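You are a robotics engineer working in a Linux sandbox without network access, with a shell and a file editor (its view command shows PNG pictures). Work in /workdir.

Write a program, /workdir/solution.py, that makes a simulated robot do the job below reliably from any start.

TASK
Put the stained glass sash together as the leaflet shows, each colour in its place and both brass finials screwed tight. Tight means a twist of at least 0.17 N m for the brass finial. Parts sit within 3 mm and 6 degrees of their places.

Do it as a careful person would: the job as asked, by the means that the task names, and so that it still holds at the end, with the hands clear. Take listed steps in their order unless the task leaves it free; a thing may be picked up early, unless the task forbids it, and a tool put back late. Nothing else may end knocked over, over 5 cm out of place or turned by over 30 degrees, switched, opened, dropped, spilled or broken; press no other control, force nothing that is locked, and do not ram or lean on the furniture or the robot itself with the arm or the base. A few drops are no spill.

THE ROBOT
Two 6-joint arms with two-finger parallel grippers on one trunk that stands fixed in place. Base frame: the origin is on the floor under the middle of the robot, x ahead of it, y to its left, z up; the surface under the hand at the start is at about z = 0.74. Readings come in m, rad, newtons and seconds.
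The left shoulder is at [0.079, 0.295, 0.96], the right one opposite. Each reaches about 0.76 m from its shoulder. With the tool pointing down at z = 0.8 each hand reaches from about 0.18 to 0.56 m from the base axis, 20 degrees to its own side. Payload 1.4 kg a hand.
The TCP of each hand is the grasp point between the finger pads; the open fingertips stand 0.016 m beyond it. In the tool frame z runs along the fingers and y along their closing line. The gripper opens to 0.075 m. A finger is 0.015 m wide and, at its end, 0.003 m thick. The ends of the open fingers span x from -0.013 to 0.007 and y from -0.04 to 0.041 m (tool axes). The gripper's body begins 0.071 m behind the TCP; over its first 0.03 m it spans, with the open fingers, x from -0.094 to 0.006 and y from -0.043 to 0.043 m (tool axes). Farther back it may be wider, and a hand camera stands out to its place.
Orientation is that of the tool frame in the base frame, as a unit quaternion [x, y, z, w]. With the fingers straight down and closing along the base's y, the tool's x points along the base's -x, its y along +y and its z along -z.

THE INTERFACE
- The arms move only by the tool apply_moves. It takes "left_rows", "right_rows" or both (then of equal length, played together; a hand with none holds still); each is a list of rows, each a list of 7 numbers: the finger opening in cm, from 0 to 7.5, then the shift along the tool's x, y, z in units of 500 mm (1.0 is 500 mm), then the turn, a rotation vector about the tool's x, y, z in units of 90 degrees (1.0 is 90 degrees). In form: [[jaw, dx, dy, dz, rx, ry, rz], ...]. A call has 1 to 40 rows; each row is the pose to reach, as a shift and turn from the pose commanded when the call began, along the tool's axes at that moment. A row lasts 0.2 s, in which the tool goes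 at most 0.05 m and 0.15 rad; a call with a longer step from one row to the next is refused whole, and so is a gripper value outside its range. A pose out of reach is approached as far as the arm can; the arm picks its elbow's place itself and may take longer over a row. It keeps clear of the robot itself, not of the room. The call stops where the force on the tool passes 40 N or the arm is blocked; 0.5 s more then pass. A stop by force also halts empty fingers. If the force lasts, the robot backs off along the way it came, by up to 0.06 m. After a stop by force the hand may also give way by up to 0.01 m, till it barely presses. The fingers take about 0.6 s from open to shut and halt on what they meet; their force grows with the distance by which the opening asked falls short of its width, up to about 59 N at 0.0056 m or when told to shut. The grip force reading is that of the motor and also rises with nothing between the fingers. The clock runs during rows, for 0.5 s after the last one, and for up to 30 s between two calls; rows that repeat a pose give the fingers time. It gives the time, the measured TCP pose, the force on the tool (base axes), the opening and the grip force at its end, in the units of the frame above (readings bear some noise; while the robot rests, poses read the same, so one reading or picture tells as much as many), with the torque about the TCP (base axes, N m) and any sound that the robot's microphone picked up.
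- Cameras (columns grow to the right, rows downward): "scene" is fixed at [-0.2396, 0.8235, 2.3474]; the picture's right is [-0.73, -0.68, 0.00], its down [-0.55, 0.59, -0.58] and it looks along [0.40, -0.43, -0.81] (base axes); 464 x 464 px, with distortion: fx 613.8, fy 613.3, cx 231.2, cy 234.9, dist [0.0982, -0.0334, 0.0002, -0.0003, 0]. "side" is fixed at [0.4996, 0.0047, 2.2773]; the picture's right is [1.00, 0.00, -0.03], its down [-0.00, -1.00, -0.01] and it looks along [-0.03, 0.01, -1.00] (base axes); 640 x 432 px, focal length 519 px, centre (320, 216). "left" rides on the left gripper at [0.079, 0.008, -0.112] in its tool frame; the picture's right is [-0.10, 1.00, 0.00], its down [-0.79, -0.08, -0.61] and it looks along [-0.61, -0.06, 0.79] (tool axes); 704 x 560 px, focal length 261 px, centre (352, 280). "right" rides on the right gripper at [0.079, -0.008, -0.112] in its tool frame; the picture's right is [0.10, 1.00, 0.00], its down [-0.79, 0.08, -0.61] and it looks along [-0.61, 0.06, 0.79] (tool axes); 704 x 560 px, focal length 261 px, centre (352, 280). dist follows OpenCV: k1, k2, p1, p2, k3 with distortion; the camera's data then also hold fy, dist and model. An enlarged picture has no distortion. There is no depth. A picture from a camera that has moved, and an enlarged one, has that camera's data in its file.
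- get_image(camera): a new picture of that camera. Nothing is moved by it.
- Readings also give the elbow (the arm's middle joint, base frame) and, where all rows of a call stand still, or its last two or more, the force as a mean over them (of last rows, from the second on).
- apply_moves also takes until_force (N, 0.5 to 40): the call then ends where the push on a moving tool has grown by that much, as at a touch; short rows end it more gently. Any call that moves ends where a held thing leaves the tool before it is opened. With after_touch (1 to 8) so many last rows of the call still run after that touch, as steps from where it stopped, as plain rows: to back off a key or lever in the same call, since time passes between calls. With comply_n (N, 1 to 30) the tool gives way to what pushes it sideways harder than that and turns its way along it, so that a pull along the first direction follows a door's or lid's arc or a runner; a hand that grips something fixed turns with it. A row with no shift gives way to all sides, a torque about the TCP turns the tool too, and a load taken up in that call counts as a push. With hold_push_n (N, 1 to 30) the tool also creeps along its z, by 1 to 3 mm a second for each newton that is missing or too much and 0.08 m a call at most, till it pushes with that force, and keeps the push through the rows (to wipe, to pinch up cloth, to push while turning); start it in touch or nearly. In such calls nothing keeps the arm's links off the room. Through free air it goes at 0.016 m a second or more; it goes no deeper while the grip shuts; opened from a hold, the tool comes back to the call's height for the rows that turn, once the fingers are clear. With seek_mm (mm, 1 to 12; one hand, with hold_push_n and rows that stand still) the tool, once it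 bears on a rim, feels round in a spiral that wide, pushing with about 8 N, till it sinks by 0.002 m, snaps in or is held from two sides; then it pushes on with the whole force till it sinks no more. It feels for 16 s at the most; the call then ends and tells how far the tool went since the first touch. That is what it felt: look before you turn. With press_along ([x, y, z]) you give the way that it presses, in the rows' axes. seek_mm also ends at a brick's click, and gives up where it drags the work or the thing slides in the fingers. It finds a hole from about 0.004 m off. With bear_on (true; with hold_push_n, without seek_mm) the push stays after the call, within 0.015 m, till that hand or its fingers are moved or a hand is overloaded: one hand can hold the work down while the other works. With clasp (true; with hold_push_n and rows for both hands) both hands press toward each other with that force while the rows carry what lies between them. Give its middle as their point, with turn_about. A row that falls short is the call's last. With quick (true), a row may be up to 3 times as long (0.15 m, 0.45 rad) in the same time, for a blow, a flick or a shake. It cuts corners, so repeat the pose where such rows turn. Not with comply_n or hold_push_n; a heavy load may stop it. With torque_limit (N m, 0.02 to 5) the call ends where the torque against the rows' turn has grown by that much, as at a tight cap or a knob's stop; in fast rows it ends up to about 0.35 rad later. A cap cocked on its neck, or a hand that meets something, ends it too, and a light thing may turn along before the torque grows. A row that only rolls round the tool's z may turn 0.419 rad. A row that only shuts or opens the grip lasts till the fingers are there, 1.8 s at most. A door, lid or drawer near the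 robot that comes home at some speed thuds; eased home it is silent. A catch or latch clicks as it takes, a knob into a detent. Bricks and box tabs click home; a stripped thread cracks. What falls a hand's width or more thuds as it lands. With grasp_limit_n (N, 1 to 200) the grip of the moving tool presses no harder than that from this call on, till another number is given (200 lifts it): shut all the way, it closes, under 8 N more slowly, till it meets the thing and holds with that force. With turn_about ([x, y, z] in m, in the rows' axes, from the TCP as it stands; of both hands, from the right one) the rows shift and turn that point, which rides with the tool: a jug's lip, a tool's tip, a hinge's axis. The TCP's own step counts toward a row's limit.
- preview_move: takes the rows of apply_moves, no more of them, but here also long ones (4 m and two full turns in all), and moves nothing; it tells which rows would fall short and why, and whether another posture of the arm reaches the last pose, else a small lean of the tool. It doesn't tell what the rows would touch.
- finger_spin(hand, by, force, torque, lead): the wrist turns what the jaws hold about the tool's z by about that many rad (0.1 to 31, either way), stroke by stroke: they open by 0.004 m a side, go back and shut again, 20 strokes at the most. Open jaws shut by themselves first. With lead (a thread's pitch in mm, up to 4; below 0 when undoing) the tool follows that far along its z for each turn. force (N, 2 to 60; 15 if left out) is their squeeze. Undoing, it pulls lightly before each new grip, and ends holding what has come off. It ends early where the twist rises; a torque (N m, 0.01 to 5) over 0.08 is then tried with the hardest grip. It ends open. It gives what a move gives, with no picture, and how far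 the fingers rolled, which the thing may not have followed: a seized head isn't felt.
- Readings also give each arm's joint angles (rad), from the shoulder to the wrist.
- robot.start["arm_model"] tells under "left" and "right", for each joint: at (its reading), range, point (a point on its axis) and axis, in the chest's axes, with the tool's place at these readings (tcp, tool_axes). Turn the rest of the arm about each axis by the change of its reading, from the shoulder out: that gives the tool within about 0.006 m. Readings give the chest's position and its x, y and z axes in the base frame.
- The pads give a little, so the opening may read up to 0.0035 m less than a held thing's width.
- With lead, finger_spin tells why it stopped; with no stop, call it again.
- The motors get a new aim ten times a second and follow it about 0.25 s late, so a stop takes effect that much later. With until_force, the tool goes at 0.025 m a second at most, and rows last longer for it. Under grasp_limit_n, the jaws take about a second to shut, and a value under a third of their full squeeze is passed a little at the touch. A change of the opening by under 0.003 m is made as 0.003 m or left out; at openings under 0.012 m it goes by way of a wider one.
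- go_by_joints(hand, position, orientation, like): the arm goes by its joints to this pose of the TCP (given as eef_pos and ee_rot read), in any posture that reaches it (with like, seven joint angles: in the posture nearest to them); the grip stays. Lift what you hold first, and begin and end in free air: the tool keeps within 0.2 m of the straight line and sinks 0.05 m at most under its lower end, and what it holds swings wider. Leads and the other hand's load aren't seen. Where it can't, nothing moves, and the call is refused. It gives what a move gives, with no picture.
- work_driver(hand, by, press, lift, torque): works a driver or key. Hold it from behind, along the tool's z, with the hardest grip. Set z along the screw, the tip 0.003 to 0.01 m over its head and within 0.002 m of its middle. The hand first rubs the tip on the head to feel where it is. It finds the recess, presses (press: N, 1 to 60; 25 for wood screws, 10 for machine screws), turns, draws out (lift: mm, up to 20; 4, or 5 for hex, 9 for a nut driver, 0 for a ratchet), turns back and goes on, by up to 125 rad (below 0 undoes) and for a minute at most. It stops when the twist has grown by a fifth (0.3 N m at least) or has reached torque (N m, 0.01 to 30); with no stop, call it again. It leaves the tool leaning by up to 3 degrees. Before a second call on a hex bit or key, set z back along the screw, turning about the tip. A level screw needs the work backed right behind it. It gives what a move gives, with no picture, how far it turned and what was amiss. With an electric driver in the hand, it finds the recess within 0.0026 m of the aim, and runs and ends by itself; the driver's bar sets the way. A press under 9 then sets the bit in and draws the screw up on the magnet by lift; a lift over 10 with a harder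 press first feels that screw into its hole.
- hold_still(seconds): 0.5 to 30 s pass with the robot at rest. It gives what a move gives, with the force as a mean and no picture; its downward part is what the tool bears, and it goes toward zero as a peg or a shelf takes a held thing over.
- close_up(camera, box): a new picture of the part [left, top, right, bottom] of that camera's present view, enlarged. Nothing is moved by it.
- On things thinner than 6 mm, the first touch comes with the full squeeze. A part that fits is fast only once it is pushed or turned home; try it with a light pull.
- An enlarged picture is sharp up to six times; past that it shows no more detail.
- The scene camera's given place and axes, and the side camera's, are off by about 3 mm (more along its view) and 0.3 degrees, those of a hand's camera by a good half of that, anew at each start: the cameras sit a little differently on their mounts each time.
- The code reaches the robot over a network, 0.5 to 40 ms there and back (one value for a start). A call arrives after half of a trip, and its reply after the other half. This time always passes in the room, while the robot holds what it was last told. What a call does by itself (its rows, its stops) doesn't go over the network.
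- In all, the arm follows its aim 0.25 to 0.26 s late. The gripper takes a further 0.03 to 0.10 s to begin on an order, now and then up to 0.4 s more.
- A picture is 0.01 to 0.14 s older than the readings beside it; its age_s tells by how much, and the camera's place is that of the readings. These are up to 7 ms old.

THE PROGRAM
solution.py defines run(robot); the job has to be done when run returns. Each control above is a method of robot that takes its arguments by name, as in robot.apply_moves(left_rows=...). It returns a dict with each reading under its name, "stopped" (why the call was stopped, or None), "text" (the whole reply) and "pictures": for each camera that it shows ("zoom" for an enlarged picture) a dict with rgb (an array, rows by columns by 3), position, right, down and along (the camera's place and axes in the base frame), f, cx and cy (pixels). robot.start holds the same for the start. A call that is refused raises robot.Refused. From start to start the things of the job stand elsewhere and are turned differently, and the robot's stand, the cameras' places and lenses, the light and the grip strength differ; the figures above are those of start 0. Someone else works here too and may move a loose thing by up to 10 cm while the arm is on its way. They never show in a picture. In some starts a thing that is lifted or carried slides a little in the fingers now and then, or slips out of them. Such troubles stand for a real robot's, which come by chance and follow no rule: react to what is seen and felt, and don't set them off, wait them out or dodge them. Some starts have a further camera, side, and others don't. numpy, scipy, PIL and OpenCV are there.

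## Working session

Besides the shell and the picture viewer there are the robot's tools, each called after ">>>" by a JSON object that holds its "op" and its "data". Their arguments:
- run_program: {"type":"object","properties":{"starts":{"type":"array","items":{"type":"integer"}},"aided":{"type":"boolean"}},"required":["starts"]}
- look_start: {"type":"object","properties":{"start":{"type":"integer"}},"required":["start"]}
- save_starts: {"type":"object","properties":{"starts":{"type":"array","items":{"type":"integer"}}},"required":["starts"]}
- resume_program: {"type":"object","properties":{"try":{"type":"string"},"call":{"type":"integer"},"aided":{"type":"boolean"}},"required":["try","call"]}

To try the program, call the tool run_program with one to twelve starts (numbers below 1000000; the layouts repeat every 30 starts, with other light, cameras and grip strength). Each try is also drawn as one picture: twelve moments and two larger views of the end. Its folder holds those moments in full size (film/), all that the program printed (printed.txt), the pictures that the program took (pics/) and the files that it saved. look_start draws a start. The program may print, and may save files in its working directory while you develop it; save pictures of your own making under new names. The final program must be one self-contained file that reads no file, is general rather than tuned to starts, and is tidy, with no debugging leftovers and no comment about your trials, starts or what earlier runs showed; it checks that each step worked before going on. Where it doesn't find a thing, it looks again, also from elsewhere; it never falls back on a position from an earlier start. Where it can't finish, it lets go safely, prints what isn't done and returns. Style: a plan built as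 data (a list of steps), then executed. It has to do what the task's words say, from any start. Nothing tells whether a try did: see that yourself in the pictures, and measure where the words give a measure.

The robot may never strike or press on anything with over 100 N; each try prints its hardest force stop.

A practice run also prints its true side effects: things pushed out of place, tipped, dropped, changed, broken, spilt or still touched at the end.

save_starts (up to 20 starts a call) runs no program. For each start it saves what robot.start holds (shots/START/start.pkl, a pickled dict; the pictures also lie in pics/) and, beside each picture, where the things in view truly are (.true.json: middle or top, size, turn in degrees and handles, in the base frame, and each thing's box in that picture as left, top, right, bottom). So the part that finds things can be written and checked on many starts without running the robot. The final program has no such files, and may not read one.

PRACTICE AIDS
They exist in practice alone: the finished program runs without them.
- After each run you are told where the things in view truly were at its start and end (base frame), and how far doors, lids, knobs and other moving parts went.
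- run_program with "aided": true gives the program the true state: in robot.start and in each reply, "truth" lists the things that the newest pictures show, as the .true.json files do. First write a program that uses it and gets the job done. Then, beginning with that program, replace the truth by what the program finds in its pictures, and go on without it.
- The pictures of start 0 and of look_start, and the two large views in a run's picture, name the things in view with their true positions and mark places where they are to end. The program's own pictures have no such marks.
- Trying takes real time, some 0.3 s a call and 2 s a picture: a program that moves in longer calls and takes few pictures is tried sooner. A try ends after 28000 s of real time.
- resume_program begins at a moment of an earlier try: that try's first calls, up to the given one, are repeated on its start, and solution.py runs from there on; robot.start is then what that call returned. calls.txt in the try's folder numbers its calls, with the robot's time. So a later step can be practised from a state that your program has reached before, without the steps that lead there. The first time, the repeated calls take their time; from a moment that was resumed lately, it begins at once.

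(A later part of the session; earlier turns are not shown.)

```bash
cd /workdir && ls -la . src dev scratch runs 2>/dev/null | head -120 && wc -l src/*.py
```

```text
.:
total 96
drwxr-xr-x 10 agent agent  4096 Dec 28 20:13 .
drwxr-xr-x 22 root  root   4096 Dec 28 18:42 ..
drwxr-xr-x  2 agent agent  4096 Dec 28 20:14 __pycache__
drwxr-xr-x  2 agent agent  4096 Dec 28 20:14 dev
drwxr-xr-x  2 agent agent  4096 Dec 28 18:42 pics
drwxr-xr-x 11 agent agent  4096 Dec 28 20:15 runs
drwxr-xr-x  2 agent agent  4096 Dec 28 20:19 scratch
drwxr-xr-x 32 agent agent  4096 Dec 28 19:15 shots
-rw-r--r--  1 agent agent 52589 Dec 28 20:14 solution.py
drwxr-xr-x  2 agent agent  4096 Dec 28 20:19 src
drwxr-xr-x  3 agent agent  4096 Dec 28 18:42 start0

dev:
total 60
drwxr-xr-x  2 agent agent 4096 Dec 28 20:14 .
drwxr-xr-x 10 agent agent 4096 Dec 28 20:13 ..
-rwxr-xr-x  1 agent agent  222 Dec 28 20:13 build.sh
-rw-r--r--  1 agent agent 1800 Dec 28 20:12 devlib.py
-rw-r--r--  1 agent agent 1635 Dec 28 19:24 ex1.py
-rw-r--r--  1 agent agent 2649 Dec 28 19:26 ex2.py
-rw-r--r--  1 agent agent 2201 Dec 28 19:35 ex3.py
-rw-r--r--  1 agent agent 2734 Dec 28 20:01 ex4.py
-rw-r--r--  1 agent agent 2247 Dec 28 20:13 ex5.py
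-rw-r--r--  1 agent agent 3287 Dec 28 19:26 ex_base.py
-rw-r--r--  1 agent agent 3950 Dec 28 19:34 geom.py
-rw-r--r--  1 agent agent 2384 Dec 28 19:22 kin.py
-rw-r--r--  1 agent agent 1953 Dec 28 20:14 mock.py
-rw-r--r--  1 agent agent 4007 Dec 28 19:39 models_dev.py
-rw-r--r--  1 agent agent 3998 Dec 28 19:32 vision_dev.py

runs:
total 44
drwxr-xr-x 11 agent agent 4096 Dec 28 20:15 .
drwxr-xr-x 10 agent agent 4096 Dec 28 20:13 ..
drwxr-xr-x  3 agent agent 4096 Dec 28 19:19 003_start1
drwxr-xr-x  4 agent agent 4096 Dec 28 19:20 004_start0
drwxr-xr-x  4 agent agent 4096 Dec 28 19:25 005_start0
drwxr-xr-x  4 agent agent 4096 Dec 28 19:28 006_start0
drwxr-xr-x  4 agent agent 4096 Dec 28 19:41 007_start15
drwxr-xr-x  4 agent agent 4096 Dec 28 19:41 007_start20
drwxr-xr-x  4 agent agent 4096 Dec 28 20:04 008_start4
drwxr-xr-x  4 agent agent 4096 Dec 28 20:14 009_start0
drwxr-xr-x  4 agent agent 4096 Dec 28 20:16 010_start0

scratch:
total 40192
drwxr-xr-x  2 agent agent    4096 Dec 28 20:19 .
drwxr-xr-x 10 agent agent    4096 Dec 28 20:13 ..
-rw-r--r--  1 agent agent 1815647 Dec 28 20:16 a.png
-rw-r--r--  1 agent agent     666 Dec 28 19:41 a3.py
-rw-r--r--  1 agent agent    2144 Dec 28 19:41 a4.py
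-rw-r--r--  1 agent agent     521 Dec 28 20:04 a5.py
-rw-r--r--  1 agent agent  820936 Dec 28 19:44 b.png
-rw-r--r--  1 agent agent 1361273 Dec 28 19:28 c.png
-rw-r--r--  1 agent agent    5880 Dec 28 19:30 cams.pkl
-rw-r--r--  1 agent agent     822 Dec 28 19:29 crop.py
-rw-r--r--  1 agent agent    1362 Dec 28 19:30 f1.py
-rw-r--r--  1 agent agent    3986 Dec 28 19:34 f2.py
-rw-r--r--  1 agent agent    2645 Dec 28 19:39 f3.py
-rw-r--r--  1 agent agent    9336 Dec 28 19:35 fit2.pkl
-rw-r--r--  1 agent agent    1198 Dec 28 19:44 g1.py
-rw-r--r--  1 agent agent     786 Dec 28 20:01 leaf.py
-rw-r--r--  1 agent agent    1610 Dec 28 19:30 lib.py
-rw-r--r--  1 agent agent     355 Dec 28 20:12 lib2.py
-rw-r--r--  1 agent agent 2244023 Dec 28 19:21 m0.png
-rw-r--r--  1 agent agent 2148558 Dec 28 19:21 m1.png
-rw-r--r--  1 agent agent     224 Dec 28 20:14 m1.py
-rw-r--r--  1 agent agent     708 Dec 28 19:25 mo.py
-rw-r--r--  1 agent agent     927 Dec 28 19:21 mont.py
-rw-r--r--  1 agent agent  525939 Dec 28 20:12 o0.png
-rw-r--r--  1 agent agent  529025 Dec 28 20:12 o5.png
-rw-r--r--  1 agent agent  466228 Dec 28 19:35 ov2_005_003.png
-rw-r--r--  1 agent agent  450585 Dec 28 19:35 ov2_005_004.png
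-rw-r--r--  1 agent agent  488747 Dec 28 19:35 ov2_005_007.png
-rw-r--r--  1 agent agent  410482 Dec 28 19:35 ov2_005_008.png
-rw-r--r--  1 agent agent  479395 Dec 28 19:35 ov2_005_010.png
-rw-r--r--  1 agent agent  416673 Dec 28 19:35 ov2_005_011.png
-rw-r--r--  1 agent agent  516136 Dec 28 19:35 ov2_005_013.png
-rw-r--r--  1 agent agent  487498 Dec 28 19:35 ov2_005_014.png
-rw-r--r--  1 agent agent  524841 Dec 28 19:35 ov2_005_017.png
-rw-r--r--  1 agent agent  472517 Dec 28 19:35 ov2_005_018.png
-rw-r--r--  1 agent agent  492635 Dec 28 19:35 ov2_005_019.png
-rw-r--r--  1 agent agent  459257 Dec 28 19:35 ov2_005_022.png
-rw-r--r--  1 agent agent  421922 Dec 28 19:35 ov2_005_023.png
-rw-r--r--  1 agent agent  472128 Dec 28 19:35 ov2_005_026.png
-rw-r--r--  1 agent agent  461235 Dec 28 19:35 ov2_006_021.png
-rw-r--r--  1 agent agent  427329 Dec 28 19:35 ov2_006_022.png
-rw-r--r--  1 agent agent  454352 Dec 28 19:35 ov2_006_030.png
-rw-r--r--  1 agent agent  426818 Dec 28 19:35 ov2_006_031.png
-rw-r--r--  1 agent agent  513320 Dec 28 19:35 ov2_006_053.png
-rw-r--r--  1 agent agent  424680 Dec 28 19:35 ov2_006_054.png
-rw-r--r--  1 agent agent  499323 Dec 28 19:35 ov2_006_056.png
-rw-r--r--  1 agent agent  419233 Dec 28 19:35 ov2_006_057.png
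-rw-r--r--  1 agent agent  586759 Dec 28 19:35 ov2_006_061.png
-rw-r--r--  1 agent agent  484949 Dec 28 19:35 ov2_006_062.png
-rw-r--r--  1 agent agent  566838 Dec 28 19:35 ov2_006_064.png
-rw-r--r--  1 agent agent  428468 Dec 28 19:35 ov2_006_065.png
-rw-r--r--  1 agent agent  584926 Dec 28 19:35 ov2_006_069.png
-rw-r--r--  1 agent agent  538131 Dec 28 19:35 ov2_006_070.png
-rw-r--r--  1 agent agent  586141 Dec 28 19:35 ov2_006_071.png
-rw-r--r--  1 agent agent  522636 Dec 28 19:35 ov2_006_072.png
-rw-r--r--  1 agent agent  597782 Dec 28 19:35 ov2_006_076.png
-rw-r--r--  1 agent agent  577509 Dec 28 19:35 ov2_006_077.png
-rw-r--r--  1 agent agent  467705 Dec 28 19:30 ov_005_003_left.png
-rw-r--r--  1 agent agent  494171 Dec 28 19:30 ov_005_007_left.png
-rw-r--r--  1 agent agent  483504 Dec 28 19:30 ov_005_010_left.png
-rw-r--r--  1 agent agent  516793 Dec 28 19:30 ov_005_013_left.png
-rw-r--r--  1 agent agent  525802 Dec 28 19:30 ov_005_017_left.png
-rw-r--r--  1 agent agent  467782 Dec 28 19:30 ov_005_022_left.png
-rw-r--r--  1 agent agent  472304 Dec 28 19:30 ov_005_026_left.png
-rw-r--r--  1 agent agent  625605 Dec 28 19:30 ov_005_065_right.png
-rw-r--r--  1 agent agent  619930 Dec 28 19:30 ov_005_067_right.png
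-rw-r--r--  1 agent agent  476108 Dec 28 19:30 ov_005_068_left.png
-rw-r--r--  1 agent agent  621649 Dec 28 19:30 ov_005_071_right.png
-rw-r--r--  1 agent agent  643327 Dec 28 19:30 ov_006_006_right.png
-rw-r--r--  1 agent agent  627000 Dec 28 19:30 ov_006_009_right.png
-rw-r--r--  1 agent agent  623876 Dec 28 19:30 ov_006_013_right.png
  155 src/a_geometry.py
  163 src/b_shapes.py
  224 src/c_model.py
  153 src/d_arm.py
  161 src/e_scene.py
   90 src/g_grasps.py
   53 src/h_hands.py
  261 src/i_plan.py
 1260 total
```

```bash
cd /workdir && cat src/a_geometry.py src/b_shapes.py
```

```text
"""Assembles the stained glass sash.

The program keeps a model of the table top, with the pose of every part, of both hands and of the cameras in one
Kalman filter. Pictures correct the model by fitting the parts' edges; all moves are planned in the model.
"""
import itertools
from collections import namedtuple

import cv2
import numpy as np
from scipy.linalg import block_diag
from scipy.sparse.csgraph import dijkstra
from scipy.spatial import ConvexHull
from scipy.spatial.distance import cdist
from scipy.spatial.transform import Rotation

# ---------------------------------------------------------------------------------------------------------------------
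# Geometry. Lengths are in metres, angles in radians; a pose is a 4 x 4 matrix, a twist a shift and a rotation vector.

MM, DEG = 0.001, np.pi / 180
X, Y, Z = np.eye(3)
TABLE_Z = 0.74


class Trouble(Exception):
    """A step did not work out."""


def unit(v):
    return v / np.maximum(np.linalg.norm(v, axis=-1, keepdims=True), 1e-12)


def skew(v):
    return np.array([[0, -v[2], v[1]], [v[2], 0, -v[0]], [-v[1], v[0], 0]])


def shift(v):
    """The pose (or poses) that only shifts by v."""
    v = np.asarray(v, float)
    T = np.zeros(v.shape[:-1] + (4, 4)) + np.eye(4)
    T[..., :3, 3] = v
    return T


def turn(axis, angle):
    """The pose (or poses) that only turns about a unit axis."""
    angle = np.asarray(angle, float)[..., None, None]
    K = np.pad(skew(axis), (0, 1))
    return np.eye(4) + np.sin(angle) * K + (1 - np.cos(angle)) * (K @ K)


def pose(position, rotation):
    T = shift(position)
    T[:3, :3] = rotation.as_matrix()
    return T


def inverse(T):
    out = np.zeros_like(T)
    out[..., :3, :3] = np.swapaxes(T[..., :3, :3], -1, -2)
    out[..., :3, 3] = -np.einsum("...ji,...j->...i", T[..., :3, :3], T[..., :3, 3])
    out[..., 3, 3] = 1
    return out


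def apply(T, points):
    """Points (n x 3) carried by a pose, or by each of many poses."""
    return np.asarray(points, float) @ np.swapaxes(T[..., :3, :3], -1, -2) + T[..., None, :3, 3]


def as_pose(twist):
    return pose(twist[:3], Rotation.from_rotvec(twist[3:]))


def as_twist(T):
    return np.r_[T[:3, 3], Rotation.from_matrix(T[:3, :3]).as_rotvec()]


def adjoint(T):
    """Carries a twist from the axes of T to the outer axes."""
    R = T[:3, :3]
    return np.block([[R, skew(T[:3, 3]) @ R], [np.zeros((3, 3)), R]])


def between(A, B, count):
    """Poses on the straight way from A (left out) to B."""
    step = as_twist(inverse(A) @ B)
    return np.array([A @ as_pose(step * (k + 1) / count) for k in range(count)])


def grid(*axes):
    return np.array(list(itertools.product(*axes)), float)


# ---------------------------------------------------------------------------------------------------------------------
# Kinematics of the arms, for one set of joint angles or for many at once.

SIDE = {"left": 1.0, "right": -1.0}
JOINT_LOW = np.array([-2.583, -1.536, 0.035, -1.536, 0.035, -2.059])
JOINT_HIGH = np.array([3.019, 2.059, 3.054, 1.536, 3.107, 2.059])
JOINT_ZERO = np.array([0, 0, 0, 0, np.pi / 2, 0])
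LINKS = np.array([[0.02, 0, 0], [0, 0, 0.264], [-0.06, 0, 0.245], [0, 0, 0.074], [0, 0, 0], [0.044, 0, 0.1663]])
ARM_MASSES = [(1, LINKS[1] / 2, 1.2), (2, LINKS[2] / 2, 1.0), (3, LINKS[3] / 2, 0.85), (5, [0, 0, 0.066], 0.6)]


def arm_base(hand):
    return np.array([0.06, 0.3 * SIDE[hand], 0.96])


def joint_axes(hand):
    return np.array([-SIDE[hand] * Z, Y, Y, Y, -SIDE[hand] * X, -SIDE[hand] * Z])


def chain(hand, q):
    """The poses of the six links, each at its joint, and last that of the tool."""
    T, poses = shift(arm_base(hand)), []
    for j, axis in enumerate(joint_axes(hand)):
        poses.append(T @ turn(axis, q[..., j] - JOINT_ZERO[j]))
        T = poses[-1] @ shift(LINKS[j])
    return np.stack(poses + [T], axis=-3)


def joint_twists(hand, links):
    """The twist that a turn of each joint gives the tool (6 x 6, in base axes about the base's origin)."""
    axes = np.einsum("jab,jb->ja", links[:6, :3, :3], joint_axes(hand))
    return np.vstack([np.cross(links[:6, :3, 3], axes).T, axes.T])


def joints_for(hand, T):
    """The joint angles, elbow up, that put the tool at T; NaN where T is too far away."""
    side, R = SIDE[hand], T[..., :3, :3]
    wrist = T[..., :3, 3] - R @ LINKS[5] - arm_base(hand)
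    heading = np.arctan2(wrist[..., 1], wrist[..., 0])
    R = turn(Z, -heading)[..., :3, :3] @ R
    pitch = np.arctan2(R[..., 0, 2], R[..., 2, 2]) % (2 * np.pi)
    lean = np.arcsin(np.clip(R[..., 1, 2], -1, 1))
    roll = np.arctan2(R[..., 1, 0], R[..., 1, 1])
    out = np.hypot(wrist[..., 0], wrist[..., 1]) - LINKS[0, 0] - LINKS[3, 2] * np.sin(pitch)
    up = wrist[..., 2] - LINKS[3, 2] * np.cos(pitch)
    upper, fore = np.linalg.norm(LINKS[1:3], axis=1)
    cos = (out ** 2 + up ** 2 - upper ** 2 - fore ** 2) / (2 * upper * fore)
    bend = np.arccos(np.where(np.abs(cos) <= 1, cos, np.nan))
    shoulder = np.arctan2(out, up) - np.arctan2(fore * np.sin(bend), upper + fore * cos)
    elbow = bend + np.arctan2(-LINKS[2, 0], LINKS[2, 2])
    return np.stack([-side * heading, shoulder, elbow, pitch - shoulder - elbow, np.pi / 2 + side * lean, -side * roll], -1)


def gravity_load(hand, links, masses):
    """The torque at each joint from masses, each given as link, centre and kg."""
    axes = np.einsum("...jab,jb->...ja", links[..., :6, :3, :3], joint_axes(hand))
    load = np.zeros(axes.shape[:-1])
    for k, centre, mass in masses:
        lever = apply(links[..., k, :, :], [centre]) - links[..., :6, :3, 3]
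        load += (np.arange(6) <= k) * np.sum(axes * np.cross(lever, -9.81 * mass * Z), axis=-1)
    return load


# ---------------------------------------------------------------------------------------------------------------------
# The shapes of the parts. Their sizes are given in mm; each stands on its own origin, with its length along x.

TABLE, WOOD, BRASS, RED, GREEN, BLUE, YELLOW, PAPER, STEEL, HOLE, UNKNOWN = range(11)
COLOURS = np.array([[85, 115, 138], [155, 100, 58], [170, 130, 40], [170, 30, 30], [20, 125, 60], [30, 60, 160],
                    [205, 145, 15], [205, 195, 182], [140, 140, 140], [35, 22, 12], [0, 0, 0]], float)
GLASS = {"red": RED, "green": GREEN, "blue": BLUE, "yellow": YELLOW}
RAIL_TOP, STILE_TOP, STUD_TOP, STUD_X, MORTISE_X, BAY_X, RACK_PITCH = 26, 163, 195, 136, 43.7, 87.4, 60


class Solids:
    """A union of convex solids, each given by its corners."""

    def __init__(self, clouds):
        self.hulls = [ConvexHull(cloud) for cloud in clouds]
        planes = [np.unique(np.round(hull.equations, 7) + 0.0, axis=0) for hull in self.hulls]
        self.planes, self.firsts = np.vstack(planes), np.cumsum([0] + [len(p) for p in planes[:-1]])

    def distance(self, points):
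        """How far each point lies outside, at least; below zero it lies inside."""
        heights = points @ self.planes[:, :3].T + self.planes[:, 3]
        return np.maximum.reduceat(heights, self.firsts, axis=1).min(axis=1)

    def hits(self, origin, rays):
        """Where each ray first enters, as a multiple of the ray; infinite where it misses."""
        slope = rays @ self.planes[:, :3].T
        t = -(self.planes[:, :3] @ origin + self.planes[:, 3]) / np.where(np.abs(slope) < 1e-12, 1e-12, slope)
        enter = np.maximum.reduceat(np.where(slope <= -1e-12, t, -np.inf), self.firsts, axis=1)
        leave = np.minimum.reduceat(np.where(slope > -1e-12, t, np.inf), self.firsts, axis=1)
        return np.where((enter < leave) & (leave > 0), enter, np.inf).min(axis=1)

    def edges(self):
        """Each edge as its two ends, the normals of its two faces and the number of its solid."""
        for k, hull in enumerate(self.hulls):
            for face, (corners, beside) in enumerate(zip(hull.simplices, hull.neighbors)):
                for opposite, other in enumerate(beside):
                    n1, n2 = hull.equations[[face, other], :3]
                    if other > face and n1 @ n2 < 0.99999:
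                        yield (*hull.points[np.delete(corners, opposite)], n1, n2, k)


def along(a, b, spacing):
    count = max(1, int(np.linalg.norm(b - a) / spacing))
    return a + (np.arange(count)[:, None] + 0.5) / count * (b - a)


class Shape(Solids):
    """A part: its solids, a rough hull to keep clear of, and points along the edges that can show in a picture."""

    def __init__(self, material, solids, steel=(), holes=(), doubt=0.08, spacing=1.5):
        clouds = [np.asarray(cloud) * MM for cloud in (*solids, *steel)]
        super().__init__(clouds)
        self.material, self.doubt, self.spacing = material, doubt * MM, spacing * MM
        self.rough = Solids([cloud if len(cloud) <= 8 else bounding_box(cloud) for cloud in clouds])
        self.box = bounding_box(np.vstack(clouds))
        self.centre, self.radius = self.box.mean(axis=0), np.linalg.norm(np.ptp(self.box, axis=0)) / 2
        self.skin = np.vstack([[a, *along(a, b, 8 * MM), b] for a, b, *_ in self.rough.edges()])
        self.skin = self.skin[np.unique(np.round(self.skin / (3 * MM)), axis=0, return_index=True)[1]]
        edges = [(a, b, n1, n2, material if k < len(solids) else STEEL) for a, b, n1, n2, k in self.edges()]
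        for rim in holes:
            edges += [(a, b, Z, np.cross(Z, unit(b - a)), HOLE) for a, b in zip(rim * MM, np.roll(rim, -1, axis=0) * MM)]
        rows = np.array([[*point, *unit(b - a), *n1, *n2, kind, number] for number, (a, b, n1, n2, kind) in enumerate(edges)
                         for point in along(a, b, self.spacing)])
        rows = rows[(rows[:, 12] == HOLE) | self.is_crease(rows[:, :3], rows[:, 3:6], rows[:, 6:9])]
        self.points, self.tangents, self.normals1, self.normals2 = (rows[:, i:i + 3] for i in (0, 3, 6, 9))
        self.materials, self.edge_numbers = rows[:, 12:].astype(int).T
        self.rounded = np.sum(self.normals1 * self.normals2, axis=1) > 0.85

    def is_crease(self, points, tangents, normals):
        """Tells the true edges from those that lie inside the part, or flat in one of its faces."""
        across = np.cross(tangents, normals)
        inside = sum(self.distance(points + 0.2 * MM * (np.cos(a) * normals + np.sin(a) * across)) < 0
                     for a in (np.arange(32) + 0.5) * np.pi / 16)
        return (inside != 16) & (inside < 29)


def bounding_box(points):
    return grid(*zip(points.min(axis=0), points.max(axis=0)))


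def span(width, middle=0.0):
    return middle - width / 2, middle + width / 2


def lathe(profile, x=0.0, sides=16):
    return np.array([[x + r * np.cos(a), r * np.sin(a), z] for r, z in profile for a in np.arange(sides) * 2 * np.pi / sides])


def prism(xs, section):
    return np.array([[x, y, z] for x in xs for y, z in section])


def slab(length, width, height, radius):
    """A board with rounded edges."""
    ball = lathe([(radius * np.cos(a), radius * np.sin(a)) for a in np.arange(-90, 91, 30) * DEG], sides=8)
    return np.vstack([ball + c for c in grid(span(length - 2 * radius), span(width - 2 * radius), (radius, height - radius))])


def cheeks(xs, foot, top):
    """The two walls of a groove for the glass, with its wider mouth at the top."""
    return [prism(xs, [(s * 2.5, foot), (s * 12, foot), (s * 12, top), (s * 4.5, top), (s * 2.5, top - 3.3)]) for s in (-1, 1)]


def make_shapes():
    frame = [slab(326, 70, 8, 3.5), grid(span(306), span(40), (8, RAIL_TOP))]
    upright = [grid(span(10), span(16), (0, 17)), grid(span(10), span(24), (17, 154)),
               lathe([(4.3, 154), (4.3, 159), (1.6, 164)])]
    cross_bar = [grid(span(65.7), span(6.7), (3.3, 10.7)), grid(span(76), span(4), span(7.2, 7))]
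    rack = [slab(90, 170, 6, 2.9)]
    for s in (-1, 1):
        frame += [grid((s * 126.1, s * 148), span(24), (RAIL_TOP, STILE_TOP)), *cheeks((s * 121.1, s * 126.1), RAIL_TOP, STILE_TOP)]
        upright += cheeks((s * 5, s * 10), 17, 154)
        cross_bar.append(prism(span(65.7), [(s * y, z) for y, z in ((10, 0), (10, 14), (4.7, 14), (3.35, 10.7), (3.35, 3.3), (4.7, 0))]))
        rack += [grid(span(89.6), span(7.1, k * RACK_PITCH + s * 6.35), (6, 19.5)) for k in (-1, 0, 1)]
    studs = [lathe([(3, STILE_TOP), (3, STUD_TOP - 1), (2, STUD_TOP)], s * STUD_X, 12) for s in (-1, 1)]
    mortises = [grid(span(10.4, s * MORTISE_X), span(16.5), [RAIL_TOP])[[0, 2, 3, 1]] for s in (-1, 1)]
    bores = [lathe([(r, 20)], s * x) for s in (-1, 1) for r, x in ((3.5, STUD_X), (4.5, MORTISE_X))]
    finial = [lathe([(12, 0), (12, 14), (9.1, 19), (2.6, 26.5)], sides=24), lathe([(2.6, 26.5), (0.5, 32)], sides=8)]
    leaflet = [prism(span(420), [(0, 0), (3, 0), (148, 274), (151, 274)]), grid(span(420), (0, 200), (0, 2))]
    return {"frame": Shape(WOOD, frame, studs, mortises), "upright": Shape(WOOD, upright), "cross bar": Shape(WOOD, cross_bar),
            "head rail": Shape(WOOD, [grid(span(306), span(30), (0, 20))], holes=bores),
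            "finial": Shape(BRASS, finial, doubt=0.3), "rack": Shape(WOOD, rack, spacing=3),
            "block": Shape(WOOD, [grid(span(60), span(130), (0, 23))], doubt=0.3, spacing=3),
            "leaflet": Shape(PAPER, leaflet, doubt=2, spacing=10),
            **{name + " pane": Shape(glass, [grid(span(76), span(4), (0, 64))]) for name, glass in GLASS.items()}}


SHAPES = make_shapes()

# The robot as balls (x, y, z, radius). A finger is a wedge: straight on the camera's side, slanted on the other.
FINGER_Z = [-58, -51, -46, -37, -21, 0, 16]
FINGER_BACK, FINGER_THICKNESS, FINGER_FRONT = [-97, -97, -80, -60, -40, -19, -5], [38, 36, 32, 26, 18, 10, 3], 8


def finger_balls():
    balls = []
    for z in (14.5, 11, 7, 2, -4, -12, -21, -31, -42):
        radius, back = np.interp(z, FINGER_Z, FINGER_THICKNESS) / 2, np.interp(z, FINGER_Z, FINGER_BACK)
        xs = np.linspace(back + 1.3 * radius, FINGER_FRONT - radius, int((FINGER_FRONT - back) / radius / 1.3))
        balls += [[x, radius, z, radius] for x in xs]
    for z in np.arange(10, -52, -5):
        balls += [[np.interp(z, FINGER_Z, FINGER_BACK) + 2, 1.5, z, 1.5], [FINGER_FRONT - 1.5, 1.5, z, 1.5]]
    return np.array(balls + [[x, y, -58, 9] for x in np.linspace(-92, 0, 7) for y in (9, 29)]) * MM


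FINGER_BALLS = finger_balls()
HAND_BALLS = np.vstack([grid(np.linspace(-88, -3, 5), (-31, -10, 10, 31), [-75], [16]), grid([-44], [0], (-110, -140), [36]),
                        [[-80, 0, -100, 20]]]) * MM
CAMERA_BALLS = np.vstack([grid(np.arange(-5, 70, 14), [0], [-122], [9]), [[88, 0, -122, 25]]]) * MM
ARM_BALLS = [(1, LINKS[1], 5, 0.05), (2, LINKS[2], 7, 0.042), (3, LINKS[3], 2, 0.04)]


def hand_balls(opening):
    finger = FINGER_BALLS + [0, opening / 2, 0, 0]
    return np.vstack([finger, finger * [1, -1, 1, 1], HAND_BALLS, CAMERA_BALLS])


def arm_balls(links):
    """The centres and radii of the balls that make up an arm without its hand."""
    centres = [apply(links[..., k, :, :], np.linspace(link / count, link, count)) for k, link, count, _ in ARM_BALLS]
    return np.concatenate(centres, axis=-2), np.concatenate([[radius] * count for _, _, count, radius in ARM_BALLS])
```

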